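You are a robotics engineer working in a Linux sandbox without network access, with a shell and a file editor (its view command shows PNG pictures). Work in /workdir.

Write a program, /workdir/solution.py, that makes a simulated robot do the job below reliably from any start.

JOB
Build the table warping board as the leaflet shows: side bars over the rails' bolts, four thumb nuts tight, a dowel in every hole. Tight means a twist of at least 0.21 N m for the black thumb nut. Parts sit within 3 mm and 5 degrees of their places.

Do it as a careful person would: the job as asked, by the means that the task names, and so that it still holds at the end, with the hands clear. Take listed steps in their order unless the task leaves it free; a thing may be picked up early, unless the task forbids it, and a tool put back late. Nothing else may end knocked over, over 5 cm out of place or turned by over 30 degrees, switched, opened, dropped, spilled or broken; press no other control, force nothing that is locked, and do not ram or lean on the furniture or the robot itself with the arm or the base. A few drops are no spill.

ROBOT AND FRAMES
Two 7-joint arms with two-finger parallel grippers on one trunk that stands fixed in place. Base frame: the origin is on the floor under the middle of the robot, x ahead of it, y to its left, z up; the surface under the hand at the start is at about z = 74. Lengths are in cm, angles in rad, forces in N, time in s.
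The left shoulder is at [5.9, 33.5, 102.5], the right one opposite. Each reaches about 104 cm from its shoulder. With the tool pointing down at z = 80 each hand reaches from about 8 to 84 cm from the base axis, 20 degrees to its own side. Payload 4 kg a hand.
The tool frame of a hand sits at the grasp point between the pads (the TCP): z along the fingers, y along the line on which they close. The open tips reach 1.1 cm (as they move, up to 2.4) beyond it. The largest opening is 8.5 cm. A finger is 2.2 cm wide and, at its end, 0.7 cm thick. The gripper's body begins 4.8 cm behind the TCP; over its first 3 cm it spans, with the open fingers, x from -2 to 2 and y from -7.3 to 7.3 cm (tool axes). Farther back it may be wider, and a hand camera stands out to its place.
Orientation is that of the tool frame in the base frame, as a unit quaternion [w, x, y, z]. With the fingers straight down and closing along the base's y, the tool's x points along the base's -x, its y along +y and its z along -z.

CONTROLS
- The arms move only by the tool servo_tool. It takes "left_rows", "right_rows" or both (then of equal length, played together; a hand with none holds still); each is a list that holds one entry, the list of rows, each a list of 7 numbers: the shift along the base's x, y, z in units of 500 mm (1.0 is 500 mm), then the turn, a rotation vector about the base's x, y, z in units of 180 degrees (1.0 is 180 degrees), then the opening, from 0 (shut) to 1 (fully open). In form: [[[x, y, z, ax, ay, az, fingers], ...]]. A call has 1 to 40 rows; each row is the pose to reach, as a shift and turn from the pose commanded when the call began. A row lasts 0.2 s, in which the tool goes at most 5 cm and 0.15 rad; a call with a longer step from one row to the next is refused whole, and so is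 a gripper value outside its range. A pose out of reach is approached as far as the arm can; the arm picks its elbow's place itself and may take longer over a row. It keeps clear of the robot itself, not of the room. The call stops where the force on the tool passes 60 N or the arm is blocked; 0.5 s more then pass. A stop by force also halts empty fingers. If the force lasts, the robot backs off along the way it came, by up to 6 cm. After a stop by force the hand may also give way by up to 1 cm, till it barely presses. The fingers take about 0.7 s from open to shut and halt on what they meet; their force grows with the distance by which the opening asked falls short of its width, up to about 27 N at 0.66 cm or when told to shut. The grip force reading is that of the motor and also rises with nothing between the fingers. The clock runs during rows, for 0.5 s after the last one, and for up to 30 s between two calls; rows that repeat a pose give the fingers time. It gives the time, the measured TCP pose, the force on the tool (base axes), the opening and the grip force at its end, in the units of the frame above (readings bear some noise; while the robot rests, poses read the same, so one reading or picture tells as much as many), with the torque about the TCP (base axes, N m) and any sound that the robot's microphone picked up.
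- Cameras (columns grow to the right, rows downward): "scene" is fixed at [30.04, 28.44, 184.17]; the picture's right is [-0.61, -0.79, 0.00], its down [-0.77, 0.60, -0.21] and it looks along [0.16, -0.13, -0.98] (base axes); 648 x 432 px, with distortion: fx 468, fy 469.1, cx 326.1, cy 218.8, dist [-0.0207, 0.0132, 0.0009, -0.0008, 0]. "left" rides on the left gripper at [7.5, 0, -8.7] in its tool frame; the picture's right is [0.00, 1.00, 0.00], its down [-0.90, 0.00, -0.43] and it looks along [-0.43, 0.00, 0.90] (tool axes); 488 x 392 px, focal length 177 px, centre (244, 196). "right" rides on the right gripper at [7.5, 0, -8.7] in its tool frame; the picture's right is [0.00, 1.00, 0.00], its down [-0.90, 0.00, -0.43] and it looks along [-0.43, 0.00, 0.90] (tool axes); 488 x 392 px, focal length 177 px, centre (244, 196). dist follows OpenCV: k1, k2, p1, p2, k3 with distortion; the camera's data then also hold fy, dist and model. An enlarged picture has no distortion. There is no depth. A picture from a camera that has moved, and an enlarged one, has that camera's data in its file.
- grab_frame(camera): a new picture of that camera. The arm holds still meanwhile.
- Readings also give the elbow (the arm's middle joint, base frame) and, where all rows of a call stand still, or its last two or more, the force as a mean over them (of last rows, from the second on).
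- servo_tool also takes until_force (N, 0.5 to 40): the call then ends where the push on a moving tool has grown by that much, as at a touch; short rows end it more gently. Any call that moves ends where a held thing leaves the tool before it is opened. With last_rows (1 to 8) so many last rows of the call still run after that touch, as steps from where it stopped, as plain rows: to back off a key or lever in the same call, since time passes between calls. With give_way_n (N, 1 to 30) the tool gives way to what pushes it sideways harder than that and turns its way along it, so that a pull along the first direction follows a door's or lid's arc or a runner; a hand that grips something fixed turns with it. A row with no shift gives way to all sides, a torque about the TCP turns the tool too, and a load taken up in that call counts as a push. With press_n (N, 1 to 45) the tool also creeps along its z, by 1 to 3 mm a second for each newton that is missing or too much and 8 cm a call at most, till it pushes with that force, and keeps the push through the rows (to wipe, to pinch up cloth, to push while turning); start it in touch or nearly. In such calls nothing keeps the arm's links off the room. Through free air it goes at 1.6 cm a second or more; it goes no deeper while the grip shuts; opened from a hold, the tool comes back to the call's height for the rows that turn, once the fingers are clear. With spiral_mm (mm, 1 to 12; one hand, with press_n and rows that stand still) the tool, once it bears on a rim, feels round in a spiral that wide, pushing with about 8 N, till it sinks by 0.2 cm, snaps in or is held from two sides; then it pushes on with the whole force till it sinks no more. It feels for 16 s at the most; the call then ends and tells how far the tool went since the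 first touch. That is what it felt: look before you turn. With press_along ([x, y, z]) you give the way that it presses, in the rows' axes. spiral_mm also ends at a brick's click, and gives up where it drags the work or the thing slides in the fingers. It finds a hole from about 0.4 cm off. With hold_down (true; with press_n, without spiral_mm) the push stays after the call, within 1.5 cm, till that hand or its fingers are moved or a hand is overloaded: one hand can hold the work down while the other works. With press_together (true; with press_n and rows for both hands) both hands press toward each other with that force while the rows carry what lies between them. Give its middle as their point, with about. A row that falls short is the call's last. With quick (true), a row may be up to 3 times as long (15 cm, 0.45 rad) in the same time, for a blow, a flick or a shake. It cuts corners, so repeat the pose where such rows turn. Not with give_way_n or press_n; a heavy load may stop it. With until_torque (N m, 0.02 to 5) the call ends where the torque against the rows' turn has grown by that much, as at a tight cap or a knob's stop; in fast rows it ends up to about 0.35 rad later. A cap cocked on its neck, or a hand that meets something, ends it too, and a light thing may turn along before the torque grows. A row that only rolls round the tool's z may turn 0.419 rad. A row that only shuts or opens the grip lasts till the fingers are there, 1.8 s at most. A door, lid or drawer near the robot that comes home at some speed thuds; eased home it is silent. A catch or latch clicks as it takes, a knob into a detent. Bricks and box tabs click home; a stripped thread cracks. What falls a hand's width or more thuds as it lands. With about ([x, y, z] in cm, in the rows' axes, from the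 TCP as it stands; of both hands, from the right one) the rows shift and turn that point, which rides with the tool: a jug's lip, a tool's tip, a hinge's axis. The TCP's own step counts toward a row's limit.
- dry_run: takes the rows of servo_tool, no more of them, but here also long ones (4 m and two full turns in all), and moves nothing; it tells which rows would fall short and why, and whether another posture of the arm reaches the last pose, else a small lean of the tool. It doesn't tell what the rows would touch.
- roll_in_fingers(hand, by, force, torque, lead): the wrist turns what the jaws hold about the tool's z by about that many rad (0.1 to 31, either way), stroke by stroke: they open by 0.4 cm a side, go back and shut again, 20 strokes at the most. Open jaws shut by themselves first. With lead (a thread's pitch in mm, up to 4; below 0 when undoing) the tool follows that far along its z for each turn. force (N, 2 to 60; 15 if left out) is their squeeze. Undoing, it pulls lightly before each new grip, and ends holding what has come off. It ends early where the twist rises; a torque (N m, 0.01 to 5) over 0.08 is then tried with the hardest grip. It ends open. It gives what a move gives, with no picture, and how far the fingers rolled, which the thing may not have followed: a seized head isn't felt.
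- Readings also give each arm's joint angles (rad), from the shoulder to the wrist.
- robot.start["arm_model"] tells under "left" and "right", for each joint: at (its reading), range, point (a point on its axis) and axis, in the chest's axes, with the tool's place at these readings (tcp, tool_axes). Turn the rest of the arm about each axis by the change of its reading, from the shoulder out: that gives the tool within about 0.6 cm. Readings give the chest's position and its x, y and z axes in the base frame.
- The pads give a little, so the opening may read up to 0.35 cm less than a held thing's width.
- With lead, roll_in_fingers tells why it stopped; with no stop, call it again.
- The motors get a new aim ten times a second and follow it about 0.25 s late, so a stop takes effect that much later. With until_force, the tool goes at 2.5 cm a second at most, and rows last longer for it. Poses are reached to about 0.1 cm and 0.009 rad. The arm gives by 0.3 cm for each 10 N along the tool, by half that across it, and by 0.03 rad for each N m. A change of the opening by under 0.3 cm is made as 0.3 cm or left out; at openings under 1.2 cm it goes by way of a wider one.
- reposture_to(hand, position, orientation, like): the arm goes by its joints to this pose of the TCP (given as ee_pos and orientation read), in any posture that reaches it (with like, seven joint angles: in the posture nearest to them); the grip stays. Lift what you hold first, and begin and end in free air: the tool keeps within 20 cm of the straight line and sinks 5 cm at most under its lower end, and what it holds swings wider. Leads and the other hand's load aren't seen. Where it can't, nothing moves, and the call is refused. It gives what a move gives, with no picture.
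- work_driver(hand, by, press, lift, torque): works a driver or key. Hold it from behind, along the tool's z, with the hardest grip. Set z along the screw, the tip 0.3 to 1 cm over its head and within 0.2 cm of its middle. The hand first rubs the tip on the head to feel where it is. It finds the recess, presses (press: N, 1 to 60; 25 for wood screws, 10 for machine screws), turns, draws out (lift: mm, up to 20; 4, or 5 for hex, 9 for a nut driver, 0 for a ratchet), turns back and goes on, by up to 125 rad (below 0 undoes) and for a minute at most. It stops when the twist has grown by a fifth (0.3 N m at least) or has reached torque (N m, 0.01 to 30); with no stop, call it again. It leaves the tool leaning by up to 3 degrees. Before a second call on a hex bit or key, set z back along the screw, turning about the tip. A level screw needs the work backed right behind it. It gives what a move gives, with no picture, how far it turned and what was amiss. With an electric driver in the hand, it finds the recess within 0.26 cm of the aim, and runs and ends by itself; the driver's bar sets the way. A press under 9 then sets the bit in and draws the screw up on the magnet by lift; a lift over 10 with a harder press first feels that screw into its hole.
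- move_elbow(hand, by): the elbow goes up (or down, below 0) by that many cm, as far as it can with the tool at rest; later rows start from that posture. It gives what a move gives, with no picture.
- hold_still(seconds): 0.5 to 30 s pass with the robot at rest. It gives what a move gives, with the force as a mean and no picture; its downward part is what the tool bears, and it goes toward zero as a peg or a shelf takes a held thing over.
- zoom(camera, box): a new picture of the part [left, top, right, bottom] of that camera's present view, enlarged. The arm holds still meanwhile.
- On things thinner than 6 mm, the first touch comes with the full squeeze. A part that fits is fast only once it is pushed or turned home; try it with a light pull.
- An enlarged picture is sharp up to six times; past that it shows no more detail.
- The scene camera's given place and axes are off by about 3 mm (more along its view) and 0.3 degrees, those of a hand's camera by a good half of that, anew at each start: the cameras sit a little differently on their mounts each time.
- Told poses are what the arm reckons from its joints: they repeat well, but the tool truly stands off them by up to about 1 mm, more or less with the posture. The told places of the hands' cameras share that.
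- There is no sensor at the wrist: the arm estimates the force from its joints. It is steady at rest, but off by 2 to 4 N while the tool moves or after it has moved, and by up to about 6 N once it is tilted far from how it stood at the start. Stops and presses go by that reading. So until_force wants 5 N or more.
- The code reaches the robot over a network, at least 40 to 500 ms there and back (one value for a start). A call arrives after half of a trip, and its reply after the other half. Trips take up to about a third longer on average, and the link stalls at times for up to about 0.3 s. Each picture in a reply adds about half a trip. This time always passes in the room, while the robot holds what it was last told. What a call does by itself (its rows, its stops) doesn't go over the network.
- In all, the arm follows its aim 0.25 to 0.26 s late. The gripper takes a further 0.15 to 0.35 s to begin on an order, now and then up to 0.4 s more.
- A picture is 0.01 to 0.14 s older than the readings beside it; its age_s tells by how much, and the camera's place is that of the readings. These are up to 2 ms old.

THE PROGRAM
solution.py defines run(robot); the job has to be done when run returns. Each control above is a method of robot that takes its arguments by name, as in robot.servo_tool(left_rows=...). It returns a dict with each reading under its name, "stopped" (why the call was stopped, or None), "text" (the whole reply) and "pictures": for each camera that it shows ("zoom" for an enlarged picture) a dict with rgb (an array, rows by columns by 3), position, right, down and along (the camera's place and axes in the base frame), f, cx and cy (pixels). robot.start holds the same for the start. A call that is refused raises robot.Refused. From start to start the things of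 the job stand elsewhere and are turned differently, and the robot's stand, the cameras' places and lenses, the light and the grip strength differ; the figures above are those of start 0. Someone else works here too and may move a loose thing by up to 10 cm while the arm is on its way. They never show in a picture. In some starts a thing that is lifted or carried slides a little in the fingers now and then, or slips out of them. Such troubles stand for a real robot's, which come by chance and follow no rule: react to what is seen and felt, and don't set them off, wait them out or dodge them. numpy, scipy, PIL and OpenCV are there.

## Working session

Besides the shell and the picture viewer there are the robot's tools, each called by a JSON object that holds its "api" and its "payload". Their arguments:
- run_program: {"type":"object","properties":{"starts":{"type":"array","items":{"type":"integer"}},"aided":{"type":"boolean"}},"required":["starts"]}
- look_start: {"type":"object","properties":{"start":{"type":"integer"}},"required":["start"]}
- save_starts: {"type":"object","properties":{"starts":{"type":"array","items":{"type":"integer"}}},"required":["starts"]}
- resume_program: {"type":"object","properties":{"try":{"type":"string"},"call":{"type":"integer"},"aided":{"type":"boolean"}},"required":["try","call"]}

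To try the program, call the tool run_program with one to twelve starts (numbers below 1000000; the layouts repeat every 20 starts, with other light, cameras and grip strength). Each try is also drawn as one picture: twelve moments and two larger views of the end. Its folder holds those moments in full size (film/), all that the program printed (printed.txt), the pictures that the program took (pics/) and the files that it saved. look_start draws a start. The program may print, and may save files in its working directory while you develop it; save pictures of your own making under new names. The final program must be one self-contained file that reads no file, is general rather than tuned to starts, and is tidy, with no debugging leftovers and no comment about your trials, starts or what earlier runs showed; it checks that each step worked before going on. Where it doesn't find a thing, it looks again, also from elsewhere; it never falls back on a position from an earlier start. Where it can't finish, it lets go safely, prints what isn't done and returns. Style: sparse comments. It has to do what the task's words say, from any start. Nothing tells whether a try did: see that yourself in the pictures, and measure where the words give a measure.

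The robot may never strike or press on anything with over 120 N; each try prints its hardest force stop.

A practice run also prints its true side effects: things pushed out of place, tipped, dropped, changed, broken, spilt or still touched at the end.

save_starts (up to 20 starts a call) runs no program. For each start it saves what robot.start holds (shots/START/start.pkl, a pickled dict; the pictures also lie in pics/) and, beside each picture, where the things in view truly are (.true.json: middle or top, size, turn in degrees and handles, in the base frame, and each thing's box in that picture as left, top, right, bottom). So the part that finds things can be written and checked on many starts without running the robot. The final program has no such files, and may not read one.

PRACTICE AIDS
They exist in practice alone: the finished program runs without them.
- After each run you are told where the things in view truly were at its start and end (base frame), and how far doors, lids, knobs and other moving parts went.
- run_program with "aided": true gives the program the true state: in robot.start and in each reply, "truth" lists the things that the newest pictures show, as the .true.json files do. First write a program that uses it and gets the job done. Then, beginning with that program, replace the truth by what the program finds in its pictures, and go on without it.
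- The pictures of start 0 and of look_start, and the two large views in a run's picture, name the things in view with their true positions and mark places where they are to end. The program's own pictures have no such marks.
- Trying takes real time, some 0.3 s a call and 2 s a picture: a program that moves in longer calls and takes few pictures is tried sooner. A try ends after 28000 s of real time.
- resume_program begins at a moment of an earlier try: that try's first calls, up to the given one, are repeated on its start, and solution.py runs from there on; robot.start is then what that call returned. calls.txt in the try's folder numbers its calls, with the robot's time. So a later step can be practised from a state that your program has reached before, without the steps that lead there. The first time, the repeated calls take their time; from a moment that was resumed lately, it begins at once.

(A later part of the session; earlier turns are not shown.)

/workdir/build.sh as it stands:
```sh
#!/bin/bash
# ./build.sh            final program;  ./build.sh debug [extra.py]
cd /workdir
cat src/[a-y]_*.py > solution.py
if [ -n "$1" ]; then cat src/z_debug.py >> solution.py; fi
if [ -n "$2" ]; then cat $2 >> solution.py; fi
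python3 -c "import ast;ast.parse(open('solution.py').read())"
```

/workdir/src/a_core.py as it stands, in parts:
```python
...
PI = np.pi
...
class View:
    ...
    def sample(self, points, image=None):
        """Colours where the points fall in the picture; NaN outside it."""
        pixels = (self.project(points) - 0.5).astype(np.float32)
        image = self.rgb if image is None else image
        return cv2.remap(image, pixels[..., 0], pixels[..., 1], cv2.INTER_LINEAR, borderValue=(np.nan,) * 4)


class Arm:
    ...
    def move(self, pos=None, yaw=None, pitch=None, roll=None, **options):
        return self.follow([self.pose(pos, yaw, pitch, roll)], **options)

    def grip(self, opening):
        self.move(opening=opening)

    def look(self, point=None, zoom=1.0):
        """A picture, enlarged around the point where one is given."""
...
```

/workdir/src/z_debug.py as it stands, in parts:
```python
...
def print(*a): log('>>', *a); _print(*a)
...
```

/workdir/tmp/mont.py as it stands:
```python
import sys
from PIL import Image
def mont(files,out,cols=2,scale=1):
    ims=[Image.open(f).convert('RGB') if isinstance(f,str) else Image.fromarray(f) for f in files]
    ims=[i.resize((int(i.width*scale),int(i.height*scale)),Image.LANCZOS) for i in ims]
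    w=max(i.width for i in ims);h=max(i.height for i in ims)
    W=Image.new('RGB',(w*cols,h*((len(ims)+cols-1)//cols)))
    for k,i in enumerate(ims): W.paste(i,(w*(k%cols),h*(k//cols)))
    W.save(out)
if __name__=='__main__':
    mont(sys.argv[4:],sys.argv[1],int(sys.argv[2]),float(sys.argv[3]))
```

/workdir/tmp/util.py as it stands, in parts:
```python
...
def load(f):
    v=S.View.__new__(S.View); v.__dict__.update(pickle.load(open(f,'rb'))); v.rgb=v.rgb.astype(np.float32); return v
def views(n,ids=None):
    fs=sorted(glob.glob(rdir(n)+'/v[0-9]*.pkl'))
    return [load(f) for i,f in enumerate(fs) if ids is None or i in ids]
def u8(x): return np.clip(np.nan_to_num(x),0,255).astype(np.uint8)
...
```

```bash
cd /workdir && cat src/b_beams.py && cat src/z_debug.py && cat tmp/util.py tmp/surv.py tmp/ba2.py && ls tmp runs
```

```text
class Pose:
    def __init__(self, pos, axes):
        self.pos, self.axes = np.array(pos, float), np.array(axes, float)

    @classmethod
    def flat(cls, pos, yaw):
        return cls(pos, about_z(yaw))

    def __call__(self, points):
        return self.pos + np.asarray(points, float) @ self.axes.T

    def __mul__(self, other):
        return Pose(self(other.pos), self.axes @ other.axes)

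    def inverse(self):
        return Pose(-self.pos @ self.axes, self.axes.T)

    def nudged(self, change):
        return self * Pose(change[:3], Rotation.from_rotvec(change[3:]).as_matrix())

    @property
    def yaw(self):
        return np.arctan2(self.axes[1, 0], self.axes[0, 0])

    @property
    def tilt(self):
        return np.arccos(min(abs(self.axes[2, 2]), 1.0))


THICK, LAP, BOLT_TOP, HOLE_RADIUS = 2.4, 1.2, 3.4, 0.62


class Shape:
    """Edges of a wooden part as points with outward normals; the origin is the middle of its underside."""

    def __init__(self, name, length, holes):
        self.name, self.length = name, length
        self.holes = np.array([[x, y, THICK] for x, y in holes])
        self.points, self.normals, self.drops = np.zeros((0, 3)), np.zeros((0, 3)), np.zeros(0)
        self.groups = np.zeros(0, int)
        for k, hole in enumerate(self.holes):
            self.add_circle(hole, HOLE_RADIUS, k)

    def add(self, points, normals, drop, group):
        self.points = np.vstack([self.points, points])
        self.normals = np.vstack([self.normals, np.broadcast_to(normals, points.shape)])
        self.drops = np.r_[self.drops, np.full(len(points), drop)]
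        self.groups = np.r_[self.groups, np.full(len(points), group)]

    def add_circle(self, centre, radius, group):
        around = np.array([unit(a) for a in np.linspace(0, 2 * PI, int(40 * radius), endpoint=False)])
        self.add(centre + radius * around, -around, 0.0, group)

    def add_line(self, start, end, normal, pitch=0.6, group=-1):
        count = int(np.linalg.norm(np.subtract(end, start)) / pitch) + 1
        self.add(np.linspace(start, end, count), normal, start[2], group)


def rail_shape(name, holes):
    shape = Shape(name, 36.0, [(x, 0) for x in holes])
    for side in (-1, 1):
        shape.add_line([-13.5, 2 * side, THICK], [13.5, 2 * side, THICK], [0, side, 0])
        shape.add_line([18 * side, -1.6, LAP], [18 * side, 1.6, LAP], [side, 0, 0], 0.25, -2)
        for end in (-1, 1):
            shape.add_line([15 * end, 2 * side, LAP], [17.7 * end, 2 * side, LAP], [0, side, 0], 0.4)
    return shape


def bar_shape():
    shape = Shape("side bar", 28.0, [(x, 0) for x in (-6.6, -2.2, 2.2, 6.6)])
    for side in (-1, 1):
        shape.add_line([-13.6, 2 * side, THICK], [13.6, 2 * side, THICK], [0, side, 0])
        shape.add_line([14 * side, -1.6, THICK], [14 * side, 1.6, THICK], [side, 0, 0], 0.25, -2)
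        shape.add_circle(np.array([12 * side, 0, THICK]), 0.37, -3)
    return shape


HEAD, FOOT, BAR = rail_shape("head rail", (-10, -5, 0)), rail_shape("foot rail", (8,)), bar_shape()


def blurred(image, sigma):
    return cv2.GaussianBlur(image, (0, 0), sigma)


def redness(rgb):
    return np.log((rgb[..., 0] + 4) / (rgb[..., 1] + 4))


def greenness(rgb):
    """High on the table, near zero on grey things, whatever the colour cast."""
    return np.log((rgb[..., 1] + 4) ** 2 / ((rgb[..., 0] + 4) * (rgb[..., 2] + 4)))


def wood_light(rgb):
    """Highest on the upper faces of the rails and bars."""
    return rgb[..., 0] - 0.6 * rgb[..., 1]


def plane_grid(centre, half, step):
    """Points of a level patch; rows run along x and columns along y."""
    half = np.broadcast_to(half, 2)
    x, y = np.meshgrid(*(np.arange(-h, h + 1e-6, step) for h in half), indexing="ij")
    return np.stack([x, y, 0 * x], -1) + centre


def ring_mean(image, inner, outer):
    size = int(np.ceil(outer))
    distance = np.hypot(*np.mgrid[-size:size + 1, -size:size + 1])
    kernel = ((distance >= inner) & (distance <= outer)).astype(np.float32)
    return cv2.filter2D(image.astype(np.float32), -1, kernel / kernel.sum())


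def peaks(image, threshold, spacing):
    cells = np.argwhere((image == ndimage.maximum_filter(image, spacing)) & (image > threshold))
    return cells[np.argsort(-image[tuple(cells.T)])]


def find_holes(view, z):
    """Dark round spots in wood."""
    step = 0.15
    grid = plane_grid(at_height(view.on_plane(view.centre * 0 + [244, 130], z), z), 45, step)
    rgb = np.nan_to_num(view.sample(grid))
    light = wood_light(rgb)
    around = ring_mean(light, 0.9 / step, 1.4 / step)
    response = 1 - (ring_mean(light, 0, 0.45 / step) + 2) / (around + 2)
    wood = ring_mean(redness(blurred(rgb, 1.0)) > 0.22, 0.9 / step, 1.4 / step)
    return grid[tuple(peaks(response * (wood > 0.9), 0.2, 13).T)][:40]


def edge_contrast(view, shape, poses, gap):
    """For each pose and edge point, how clearly wood ends there (up to 1); NaN out of view."""
    light = wood_light(view.rgb)
    light = np.dstack([light, redness(blurred(view.rgb, 1.0))])
    sides = [view.sample(np.stack([pose(shape.points + s * gap * shape.normals) for pose in poses]), light)
             for s in (-1, 1)]
    step = (sides[0][..., 0] - sides[1][..., 0]) / (np.abs(sides[0][..., 0]) + 5)
    return np.clip(step / 0.3, -0.3, 1) * (sides[0][..., 1] > 0.2)


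def match(view, shape, poses, gap):
    """Agreement of the outline, the ends and the holes with the picture, for each pose."""
    contrast = np.nan_to_num(edge_contrast(view, shape, poses, gap), nan=0.3)
    parts = [shape.groups == -1, shape.groups == -2, shape.groups >= 0]
    return sum(weight * contrast[:, part].mean(1) for weight, part in zip((0.45, 0.15, 0.4), parts))


def best_near(view, shape, pose, reach, step, turn=None):
    """The best match on a grid of small shifts and turns."""
    shifts = np.arange(-reach, reach + 1e-6, step)
    turns = shifts / 14 if turn is None else np.arange(-turn, turn + 1e-6, step / 14)
    poses = [pose * Pose.flat([x, y, 0], a) for x in shifts for y in shifts for a in turns]
    scores = match(view, shape, poses, max(1.2 * step, 0.12))
    return poses[int(np.argmax(scores))], scores.max()


def edge_pixels(view, shape, pose, reach, use=None):
    """Finds the edges within reach of where the pose puts them: indices and pixels."""
    eye = pose.inverse()(view.origin) - shape.points
    face = shape.drops * np.sum(eye * shape.normals, 1) / eye[:, 2]
    offsets = np.linspace(-1, 1, 41) * (reach + 0.06)
    lines = pose(shape.points[:, None] + offsets[:, None] * shape.normals[:, None])
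    rgb = view.sample(lines)
    light = wood_light(rgb)
    pixel = np.linalg.norm(eye, axis=1).mean() / view.f
    slope = -ndimage.gaussian_filter1d(np.nan_to_num(light), max(pixel / (offsets[1] - offsets[0]), 1), 1, order=1)
    best = 1 + slope[:, 1:-1].argmax(1)
    rows = np.arange(len(best))
    before, top, after = (slope[rows, best + k] for k in (-1, 0, 1))
    shift = np.clip(0.5 * (before - after) / np.minimum(before - 2 * top + after, -1e-6), -0.5, 0.5)
    found = offsets[best] + shift * (offsets[1] - offsets[0])
    good = np.isfinite(light).all(1) & (top >= np.maximum(before, after)) & (redness(rgb[:, :5].mean(1)) > 0.2)
    good &= (light[:, :8].mean(1) - light[:, -8:].mean(1) > 0.1 * light[:, :8].mean(1))
    good &= (face < -0.02) | (face > reach + 0.1) | (shape.drops == 0)
    if use is not None:
        good &= use
    index = np.flatnonzero(good)
    return index, view.project(pose(shape.points[index] + found[index, None] * shape.normals[index]))


def edge_errors(view, shape, pose, index, pixels):
    eye, rays = pose.inverse()(view.origin), view.rays(pixels) @ pose.axes
    points = shape.points[index]
    hits = eye + rays * ((points[:, 2] - eye[2]) / rays[:, 2])[:, None]
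    return np.sum((hits - points) * shape.normals[index], 1)


LEVEL = np.array([1.0, 1.0, 0.1, 0.003, 0.003, 0.1])


def fit_edges(views, shape, pose, freedom=LEVEL, use=None, reaches=(0.25, 0.12, 0.08)):
    """Refines a pose; freedom gives the expected size of each of its errors. Also returns the edge points that fit."""
    start, change = pose, np.zeros(6)
    inliers = np.zeros(len(shape.points), bool)
    for reach in reaches:
        seen = []
        for view in views:
            pixel = np.linalg.norm(view.origin - pose.pos) / view.f
            seen.append((view, max(0.4 * pixel, 0.015), *edge_pixels(view, shape, pose, max(reach, 1.5 * pixel), use)))

        def errors(values):
            trial = start.nudged(values)
            return [edge_errors(v, shape, trial, index, pixels) / noise for v, noise, index, pixels in seen]

        def costs(values):
            scaled = np.concatenate(errors(values)) / max(reach / 0.1, 1)
            return np.r_[np.sign(scaled) * np.sqrt(np.log1p(scaled ** 2)), values / freedom]

        change = least_squares(costs, change, x_scale=[1, 1, 1, 0.1, 0.1, 0.1], max_nfev=25).x
        pose = start.nudged(change)
        inliers[:] = False
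        for (_, _, index, _), error in zip(seen, errors(change)):
            inliers[index[np.abs(error) < 2.5]] = True
    return pose, inliers


def find_beams(view, shape, base_z):
    """Poses of the parts of this shape in a picture with their scores, best first."""
    anchors = shape.holes[:max(1, len(shape.holes) // 2 + 1)] * [1, 1, 0]
    guesses = [Pose.flat(at_height(hole, base_z), yaw) * Pose.flat(-anchor, 0)
               for hole in find_holes(view, base_z + THICK) for anchor in anchors
               for yaw in np.arange(0, 2 * PI, 0.035)]
    if not guesses:
        return []
    scores = np.concatenate([match(view, shape, guesses[k:k + 4000], 0.35) for k in range(0, len(guesses), 4000)])
    found = []
    for k in np.argsort(-scores)[:300]:
        if scores[k] > 0.4 and len(found) < 5 and all(np.linalg.norm(guesses[k].pos - p.pos) > 2 for p in found):
            found.append(guesses[k])
    results = []
    for pose in found:
        pose, _ = best_near(view, shape, pose, 0.3, 0.15)
        pose, _ = fit_edges([view], shape, pose, LEVEL * [1, 1, 5, 1, 1, 1], reaches=(0.3, 0.2))
        results.append((match(view, shape, [pose], 0.25)[0], pose))
    return sorted(results, key=lambda result: -result[0])


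# ---- debug only
import pickle as _pk, time as _tm
np.set_printoptions(suppress=True, precision=2, linewidth=200)
_n = [0]
_log = open('log.txt', 'w', buffering=1)
_print = print
def log(*a): _print(*a, file=_log)
def print(*a): log('>>', *a); _print(*a)
_calls = [0]
def dump(view, name=''):
    d = dict(view.__dict__); d['rgb'] = d['rgb'].astype(np.uint8)
    _pk.dump(d, open(f'v{_n[0]:03d}{name}.pkl', 'wb')); _n[0] += 1
_read = Arm.read
def _rd(self, reply):
    _read(self, reply)
    extra = [l for l in reply['text'].split('\n') if not l.startswith(('left_', 'right_', 'chest', 'clock', 'left joints', 'right joints'))]
    log(f"  [{reply['clock']:.0f}] {self.side[0]}", self.pos, np.degrees(self.angles).round(1), 'F', self.force, 'M', reply[self.side+'_moment'], 'w', self.width, 'j7', self.joints[6], reply['stopped'] or '', *extra)
Arm.read = _rd
_look = Arm.look
def _lk(self, *a, **k):
    v = _look(self, *a, **k); log('  view', _n[0]); dump(v); return v
Arm.look = _lk
import pickle,glob,sys,numpy as np,cv2
sys.path.insert(0,'/workdir/tmp')
from mont import mont
import importlib.util,types
S=types.ModuleType('S')
exec(''.join(open(f).read() for f in sorted(glob.glob('/workdir/src/[a-y]_*.py'))),S.__dict__)
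np.set_printoptions(suppress=True,precision=3,linewidth=180)
def rdir(n): return glob.glob(f'/workdir/runs/{n:03d}_*')[0]
def load(f):
    v=S.View.__new__(S.View); v.__dict__.update(pickle.load(open(f,'rb'))); v.rgb=v.rgb.astype(np.float32); return v
def views(n,ids=None):
    fs=sorted(glob.glob(rdir(n)+'/v[0-9]*.pkl'))
    return [load(f) for i,f in enumerate(fs) if ids is None or i in ids]
def u8(x): return np.clip(np.nan_to_num(x),0,255).astype(np.uint8)
if __name__=='__main__':
    n=int(sys.argv[1]); ids=[int(a) for a in sys.argv[3:]]
    ims=[]
    for i in ids:
        im=u8(load(glob.glob(rdir(n)+f'/v{i:03d}*.pkl')[0]).rgb); cv2.putText(im,str(i),(5,15),0,0.5,(255,255,0)); ims.append(im)
    mont(ims,'/workdir/tmp/m.png',int(sys.argv[2]))
from util import *
import json,re
def survey(n):
    d=[x for x in glob.glob(f'/workdir/runs/00[678]_start{n}')]
    if not d: return None
    vs=[load(f) for f in sorted(glob.glob(d[0]+'/v*.pkl'))][:6]
    s=pickle.load(open(f'/workdir/shots/{n}/start.pkl','rb'))
    st=[S.View(s['pictures'][h],s[h+'_ee_pos'],np.zeros(6)) for h in('left','right')]
    T={}
    for c in ['scene','left','right']:
        for t in json.load(open(f'/workdir/shots/{n}/pics/000_{c}.true.json'))['things']: T[(t['name'],tuple(t['centre']))]=t
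    return vs,st,list(T.values())
LAY=[n for n in range(20) if n not in(12,13)]
import sys; sys.path.insert(0,'tmp')
from ba import *
d=glob.glob('runs/005*')[0]
ps=[pickle.load(open(f,'rb')) for f in sorted(glob.glob(d+'/c*.pkl'))]
obs=[]
for i,p in enumerate(ps):
    for j,u in enumerate([0,5,10]):
        r=circle(p,np.array([50.5+u*0.017,11.8+u,76.4]),0.64,np.zeros(6),0.4)
        if r and r[2]<0.02: obs.append((i,j,proj(p,r[0])))
M=np.stack([[0,1,0],[-0.9028,0,-0.43],[-0.43,0,0.9028]],1)
import copy
for mode in ['cam','tcp','hyb']:
    qs=copy.deepcopy(ps)
    for p in qs:
        Rt=R.from_quat([*p['q'][1:],p['q'][0]]).as_matrix()
        A=cam(p)[1]
        if mode=='cam': print((p['position']-p['tcp'])@(A@M.T), (p['position']-p['tcp'])-(A@M.T)@[7.51,0,-8.85], R.from_matrix(A@M.T@Rt.T).as_rotvec()*1000)
        if mode=='tcp':
            p['position']=p['tcp']+Rt@[7.51,0,-8.85]; p['right'],p['down'],p['along']=(Rt@M).T
        if mode=='hyb':
            p['position']=p['tcp']+A@M.T@[7.51,0,-8.85]
    def res(x):
        return np.concatenate([(back(qs[i],uv,x[9],x[:6])[:2]-x[6:8]-5*j*np.array([np.sin(x[8]),np.cos(x[8])]))/0.03 for i,j,uv in obs]+[x[:3]/0.15,x[3:6]/0.003])
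    f=least_squares(res,np.r_[np.zeros(6),50.5,11.8,0,76.4])
    print(mode,f.x, f.fun[:-6].std()*0.03)
    print(np.array([e*0.03 for (i,j,uv),e in zip(obs,f.fun.reshape(-1,2)) if j==1]).T)
runs:
002_start1
003_start13
004_start13
005_start13
006_start0
007_start1
007_start10
007_start2
007_start3
007_start4
007_start5
007_start6
007_start7
007_start8
007_start9
008_start11
008_start14
008_start15
008_start16
008_start17
008_start18
008_start19

tmp:
a1.py
a2.py
a3.py
ba.py
ba2.py
cams.py
l.png
leaf.png
m.png
m2.png
mont.py
r.png
rect.py
sheet.py
sheet0.png
sheet12.png
sheet18.png
sheet6.png
surv.py
t1.py
util.py
```

View /workdir/start0/pics/000_scene.png

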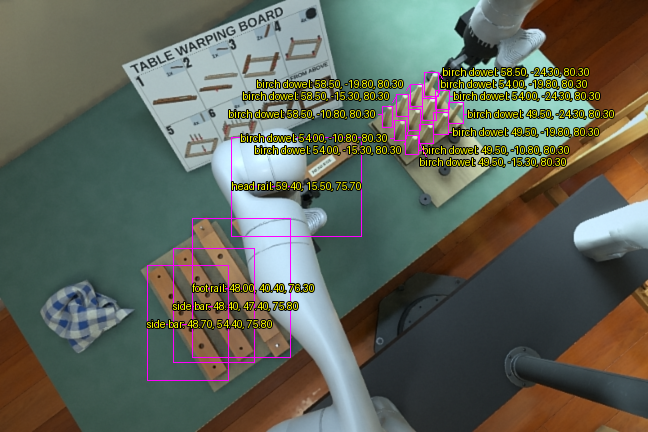

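```bash
cd /workdir && python3 tmp/util.py 6 3 0 1 2 3 4 5 && cat shots/0/pics/000_scene.true.json | head -c 1500; echo; cat tmp/t1.py; ls runs/006_start0
```

```text
{"time_s": 0.0, "things": [{"name": "head rail", "centre": [59.4, 15.5, 75.7], "size": [36.0, 4.0, 3.4], "yaw": -90.0, "tilt": 0, "foot_top_z": [74.0, 77.4], "box": [231, 137, 361, 236]}, {"name": "foot rail", "centre": [48.0, 40.4, 76.3], "size": [36.0, 4.0, 3.4], "yaw": -3.0, "tilt": 0, "foot_top_z": [74.6, 78.0], "box": [192, 218, 290, 357]}, {"name": "side bar", "centre": [48.4, 47.4, 75.8], "size": [4.0, 28.0, 2.4], "yaw": -93.0, "tilt": 0, "foot_top_z": [74.6, 77.0], "box": [173, 248, 254, 362]}, {"name": "side bar", "centre": [48.7, 54.4, 75.8], "size": [4.0, 28.0, 2.4], "yaw": -93.0, "tilt": 0, "foot_top_z": [74.6, 77.0], "box": [147, 265, 228, 380]}, {"name": "birch dowel", "centre": [49.5, -10.8, 80.3], "size": [1.2, 1.2, 11.0], "yaw": -90.0, "tilt": 0, "foot_top_z": [74.8, 85.8], "box": [405, 135, 418, 154]}, {"name": "birch dowel", "centre": [49.5, -15.3, 80.3], "size": [1.2, 1.2, 11.0], "yaw": -90.0, "tilt": 0, "foot_top_z": [74.8, 85.8], "box": [419, 124, 433, 143]}, {"name": "birch dowel", "centre": [49.5, -19.8, 80.3], "size": [1.2, 1.2, 11.0], "yaw": -90.0, "tilt": 0, "foot_top_z": [74.8, 85.8], "box": [433, 112, 448, 134]}, {"name": "birch dowel", "centre": [49.5, -24.3, 80.3], "size": [1.2, 1.2, 11.0], "yaw": -90.0, "tilt": 0, "foot_top_z": [74.8, 85.8], "box": [448, 102, 463, 123]}, {"name": "birch dowel", "centre": [54.0, -10.8, 80.3], "size": [1.2, 1.2, 11.0], "yaw": -90.0, "tilt": 0, "foot_top_z": [74.8, 85.8], "box": [394, 120, 405, 140]}, {"name": "bi
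def run(robot):
    L=Arm(robot,'left'); R=Arm(robot,'right')
    R.move([46,-22,108],PI); L.move([46,42,108],PI)
    L.look(); R.look()
    R.look([40,-18,74],1.8); L.look([44,50,74],1.5)
    L.move([46,15,108],PI)
    L.look(); L.look([44,15,74],1.5)
calls.txt
film
film.png
pics
printed.txt
solution.py
v000.pkl
v001.pkl
v002.pkl
v003.pkl
v004.pkl
v005.pkl
v006.pkl
```

View /workdir/tmp/m.png

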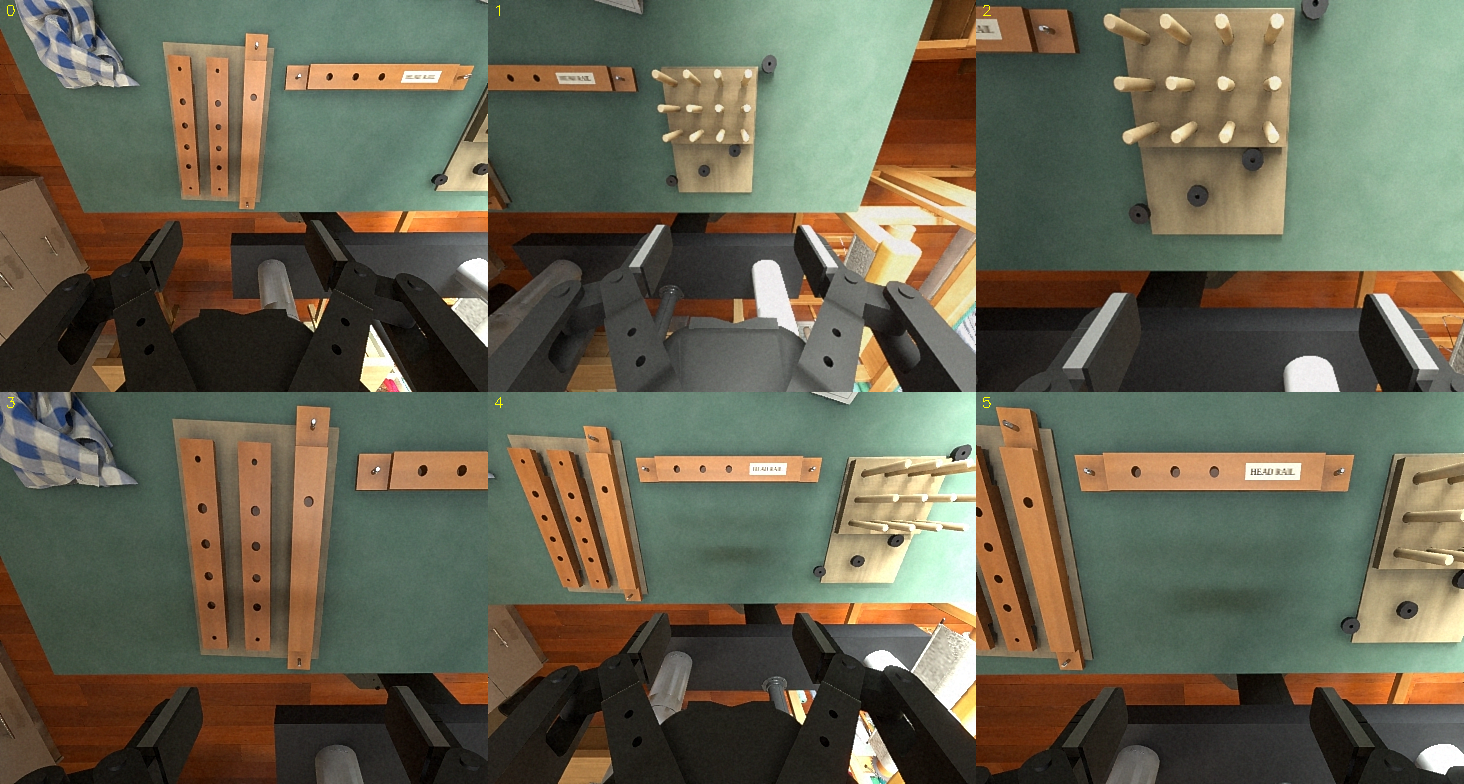

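View /workdir/tmp/leaf.png

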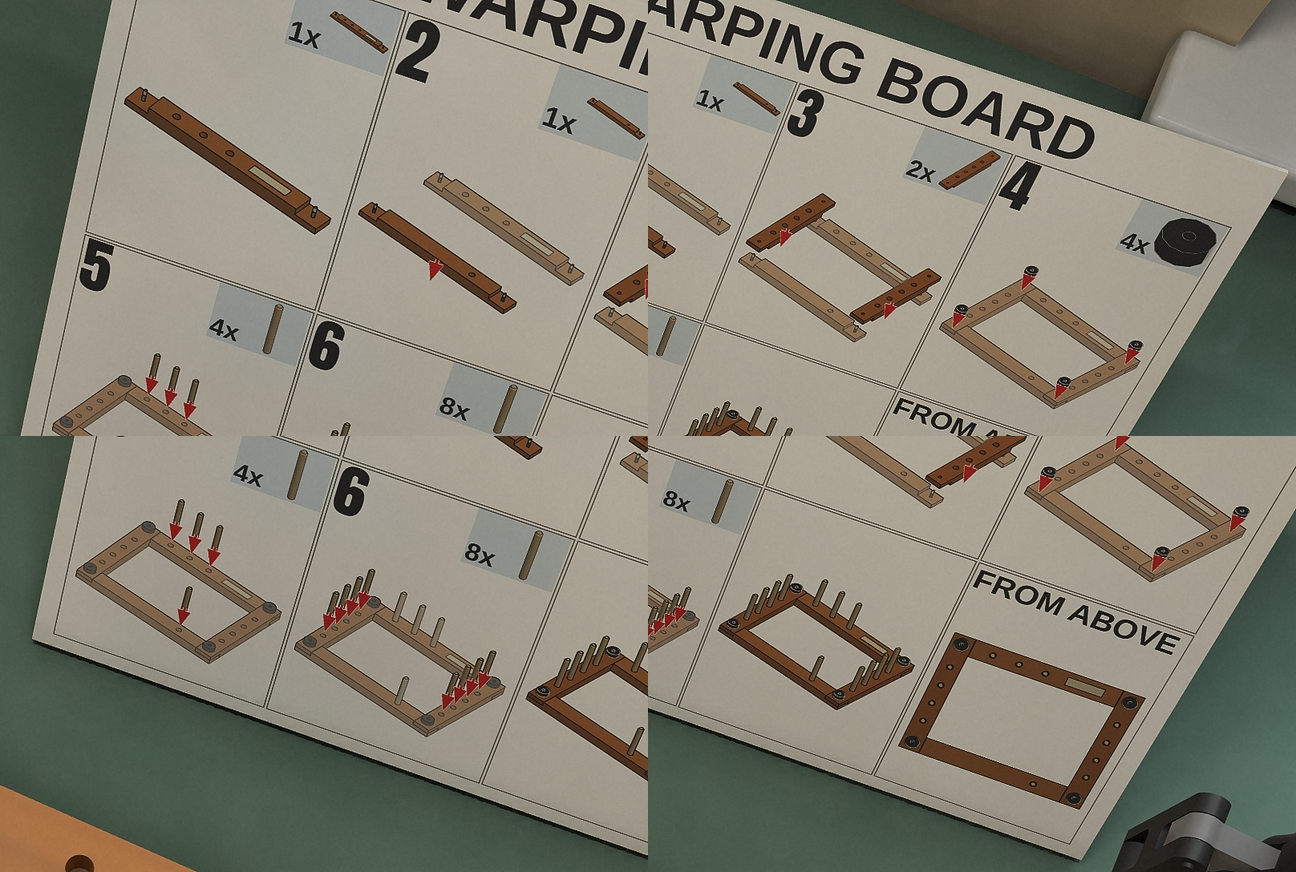

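```bash
cd /workdir && cat > tmp/t2.py <<'EOF'


def run(robot):
    L=Arm(robot,'left'); R=Arm(robot,'right')
    L.move([45,20,104],PI)
    R.move([45,-10,102],PI/2,-0.9)
    L.grip(3.6)
    R.look([45,20,110],3)
    L.move(yaw=1.5*PI)
    for w in (8.5,5.0,3.6,1.2):
        L.grip(w); R.look([45,20,110],3)
    L.look()
    R.move([45,-10,104],PI/2)
    R.move([42,-38,104],PI)
    R.move([42,-38,80])
    for w in (8.5,6,4.6,3.4,2,0):
        R.grip(w)
        R.move([42,-38,77.0 if w<7 else 75.8])
        R.move([42,-38,74],speed=1.0,until_force=5)
        print(w,R.width,R.pos,R.force)
        R.move([42,-38,78])
    R.move([42,-38,100])
    R.look([54,-18,78],2)
    R.move([50,-45,92],PI/2,-0.7)
    R.look([52,-20,77],2.5)
    R.look([58,-27,75],6)
    L.move([45,15,95],2*PI-0.5,-0.5)
    L.look()
EOF
./build.sh d tmp/t2.py
```

```text
(no output)
```

{"api": "run_program", "payload": {"starts": [0], "aided": true}}

```text
start 0: the program ran to its end; ended at 83 s after 50 calls; force stops 0; side effects: none; picture: runs/009_start0/film.png
truly, at the start (base frame, cm): head rail middle [59.4, 15.5, 75.7], turned -90.0 degrees; foot rail middle [48.0, 40.4, 76.3], turned -3.0 degrees; side bar middle [48.4, 47.4, 75.8], turned -93.0 degrees; side bar middle [48.7, 54.4, 75.8], turned -93.0 degrees; birch dowel middle [49.5, -10.8, 80.3], turned -90.0 degrees; birch dowel middle [49.5, -15.3, 80.3], turned -90.0 degrees; birch dowel middle [49.5, -19.8, 80.3], turned -90.0 degrees; birch dowel middle [49.5, -24.3, 80.3], turned -90.0 degrees; birch dowel middle [54.0, -10.8, 80.3], turned -90.0 degrees; birch dowel middle [54.0, -15.3, 80.3], turned -90.0 degrees; birch dowel middle [54.0, -19.8, 80.3], turned -90.0 degrees; birch dowel middle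 [54.0, -24.3, 80.3], turned -90.0 degrees; birch dowel middle [58.5, -10.8, 80.3], turned -90.0 degrees; birch dowel middle [58.5, -15.3, 80.3], turned -90.0 degrees; birch dowel middle [58.5, -19.8, 80.3], turned -90.0 degrees; birch dowel middle [58.5, -24.3, 80.3], turned -90.0 degrees
truly, at the end (base frame, cm): head rail middle [59.4, 15.5, 75.7], turned -90.0 degrees; foot rail middle [48.0, 40.4, 76.3], turned -3.0 degrees; side bar middle [48.4, 47.4, 75.8], turned -93.0 degrees; side bar middle [48.7, 54.4, 75.8], turned -93.0 degrees; birch dowel middle [49.5, -10.8, 80.3], turned -90.0 degrees; birch dowel middle [49.5, -15.3, 80.3], turned -90.0 degrees; birch dowel middle [49.5, -19.8, 80.3], turned -90.0 degrees; birch dowel middle [49.5, -24.3, 80.3], turned -90.0 degrees; birch dowel middle [54.0, -10.8, 80.3], turned -90.0 degrees; birch dowel middle [54.0, -15.3, 80.3], turned -90.0 degrees; birch dowel middle [54.0, -19.8, 80.3], turned -90.0 degrees; birch dowel middle [54.0, -24.3, 80.3], turned -90.0 degrees; birch dowel middle [58.5, -10.8, 80.3], turned -90.0 degrees; birch dowel middle [58.5, -15.3, 80.3], turned -90.0 degrees; birch dowel middle [58.5, -19.8, 80.3], turned -90.0 degrees; birch dowel middle [58.5, -24.3, 80.3], turned -90.0 degrees
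8.5 8.52 [ 42.04 -38.02  75.07] [ 1.5 -0.5  1.3]
6 6.05 [ 42.02 -38.05  75.9 ] [ 1.9 -1.6  1.6]
4.6 4.63 [ 42.02 -37.95  76.16] [ 1.7 -0.7  1.5]
3.4 3.43 [ 42.   -37.99  76.3 ] [0.8 0.3 1. ]
2 2.04 [ 41.96 -38.01  76.41] [ 1.7 -1.   2.6]
0 0.0 [ 42.01 -38.03  76.4 ] [1.4 0.2 2.7]
```

```bash
cd /workdir && python3 tmp/util.py 9 3 0 1 2 3 4 5 6 7 8 9
```

```text
(no output)
```

View /workdir/tmp/m.png

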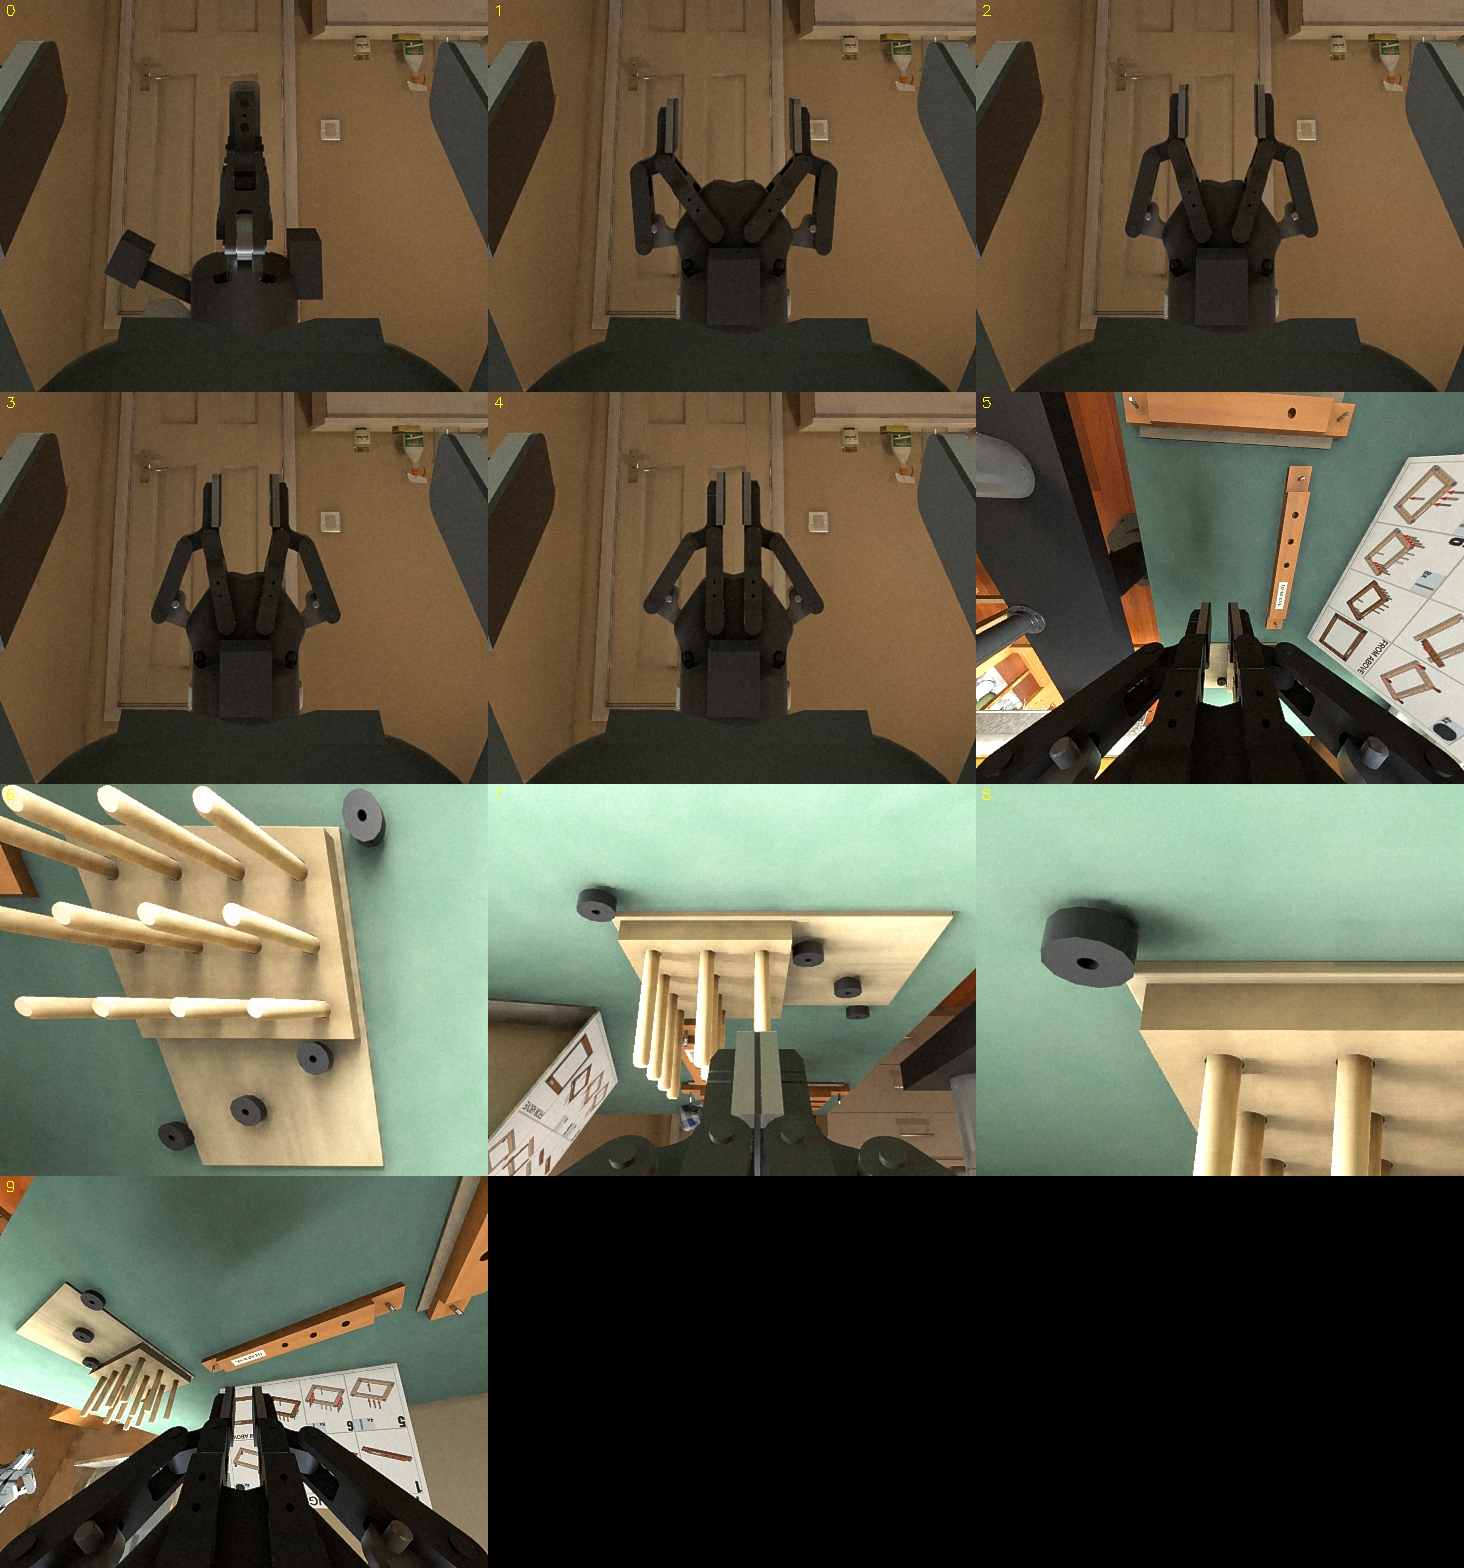

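```bash
cd /workdir && cat > tmp/a4.py <<'EOF'
from util import *
vs=views(9,[0,1,3,4])
ims=[]
for v in vs:
    xs=np.arange(-10,10,0.055); zs=np.arange(-3,16,0.055)
    X,Z=np.meshgrid(xs,zs[::-1])
    P=np.stack([45+X,20+0*X,104+Z],-1)
    im=u8(255*(np.nan_to_num(v.sample(P))/255)**0.6).copy()
    for k in range(-10,11,2):
        c=int((k+10)/0.055); im[:,min(c,im.shape[1]-1)]=(0,255,255) if k else (255,0,0)
    for k in range(-2,16,2):
        r=int((16-k)/0.055); im[r]=(0,255,255) if k else (255,0,0)
    ims.append(im)
mont(ims,'/workdir/tmp/m.png',4)
# heights from view 7/8
v=views(9,[8])[0]
print(v.origin)
EOF
cd tmp && python3 a4.py
```

```text
[ 49.944 -56.385  93.82 ]
```

View /workdir/tmp/m.png

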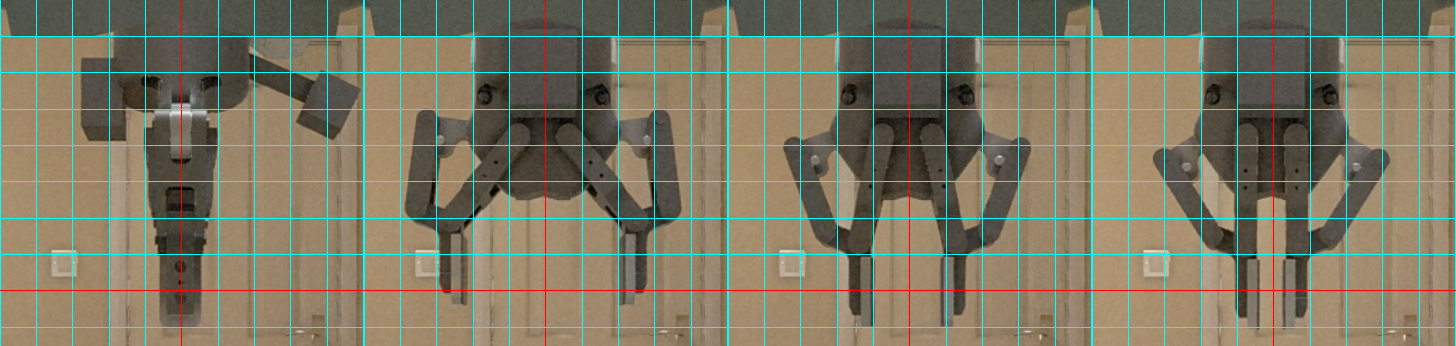

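```bash
cd /workdir
cat > tmp/a5.py <<'EOF'
from util import *
import json
for n in range(20):
    T={}
    for c in ['scene','left','right']:
        for t in json.load(open(f'/workdir/shots/{n}/pics/000_{c}.true.json'))['things']: T[(t['name'],tuple(t['centre']))]=t
    T=list(T.values())
    g=lambda nm:[t for t in T if t['name']==nm]
    D=np.array([t['centre'] for t in g('birch dowel')])
    f=lambda t:'(%.0f,%.0f,%d)'%(t['centre'][0],t['centre'][1],t['yaw'])
    print(n,'H',*map(f,g('head rail')),'F',*map(f,g('foot rail')),'B',*map(f,g('side bar')),'D x%.0f..%.0f y%.0f..%.0f z%.1f'%(D[:,0].min(),D[:,0].max(),D[:,1].min(),D[:,1].max(),D[0,2]),len(D))
EOF
cd tmp && python3 a5.py
```

```text
0 H (59,16,-90) F (48,40,-3) B (48,47,-93) (49,54,-93) D x50..58 y-24..-11 z80.3 12
1 H (50,10,-102) F (41,36,3) B (41,43,-87) (46,52,84) D x40..48 y-29..-16 z80.3 12
2 H (50,17,-94) F (40,46,8) B (39,52,-82) (38,59,-82) D x40..48 y-19..-6 z80.3 12
3 H (57,16,-108) F (47,41,3) B (46,48,-87) (47,57,-77) D x45..54 y-24..-10 z80.3 12
4 H (57,14,79) F (55,41,-1) B (55,48,-91) (55,55,-91) D x50..58 y-24..-11 z80.3 12
5 H (50,20,-83) F (42,49,-4) B (43,56,-94) (43,63,-94) D x40..48 y-19..-6 z80.3 12
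6 H (55,7,-84) F (46,36,2) B (46,43,-88) (45,50,-88) D x44..54 y-29..-16 z80.3 12
7 H (52,12,-121) F (45,36,-3) B (46,43,-93) (45,53,95) D x44..54 y-29..-16 z80.3 12
8 H (50,23,-89) F (42,51,3) B (42,58,-87) (42,65,-87) D x40..50 y-14..-0 z80.3 12
9 H (60,11,-115) F (48,41,-3) B (48,48,-93) (49,55,-93) D x50..58 y-24..-11 z80.3 12
10 H (50,16,-86) F (42,42,5) B (42,49,-85) (40,59,89) D x40..48 y-24..-11 z80.3 12
11 H (50,17,-91) F (37,46,-8) B (38,53,-98) (36,61,81) D x40..48 y-19..-6 z80.3 12
12 H (55,13,-94) F (43,37,-4) B (44,44,-94) (44,51,-94) D x46..55 y-28..-15 z80.3 12
13 H (50,12,-91) F (45,43,-4) B (46,50,-94) (46,57,-94) D x40..48 y-24..-11 z80.3 12
14 H (55,26,-87) F (45,50,179) B (43,58,-87) (42,65,-87) D x44..54 y-14..-1 z80.3 12
15 H (49,22,-93) F (45,49,2) B (44,56,-88) (44,63,-88) D x40..48 y-19..-6 z80.3 12
16 H (49,17,-88) F (39,42,1) B (39,49,-89) (38,56,-89) D x40..48 y-24..-11 z80.3 12
17 H (55,22,-89) F (43,47,-2) B (43,54,-92) (44,61,-92) D x46..56 y-20..-6 z80.3 12
18 H (60,28,-83) F (57,54,2) B (57,60,-88) (56,68,-88) D x51..60 y-14..-1 z80.3 12
19 H (48,20,88) F (46,46,178) B (45,54,-90) (40,63,87) D x40..48 y-19..-6 z80.3 12
```

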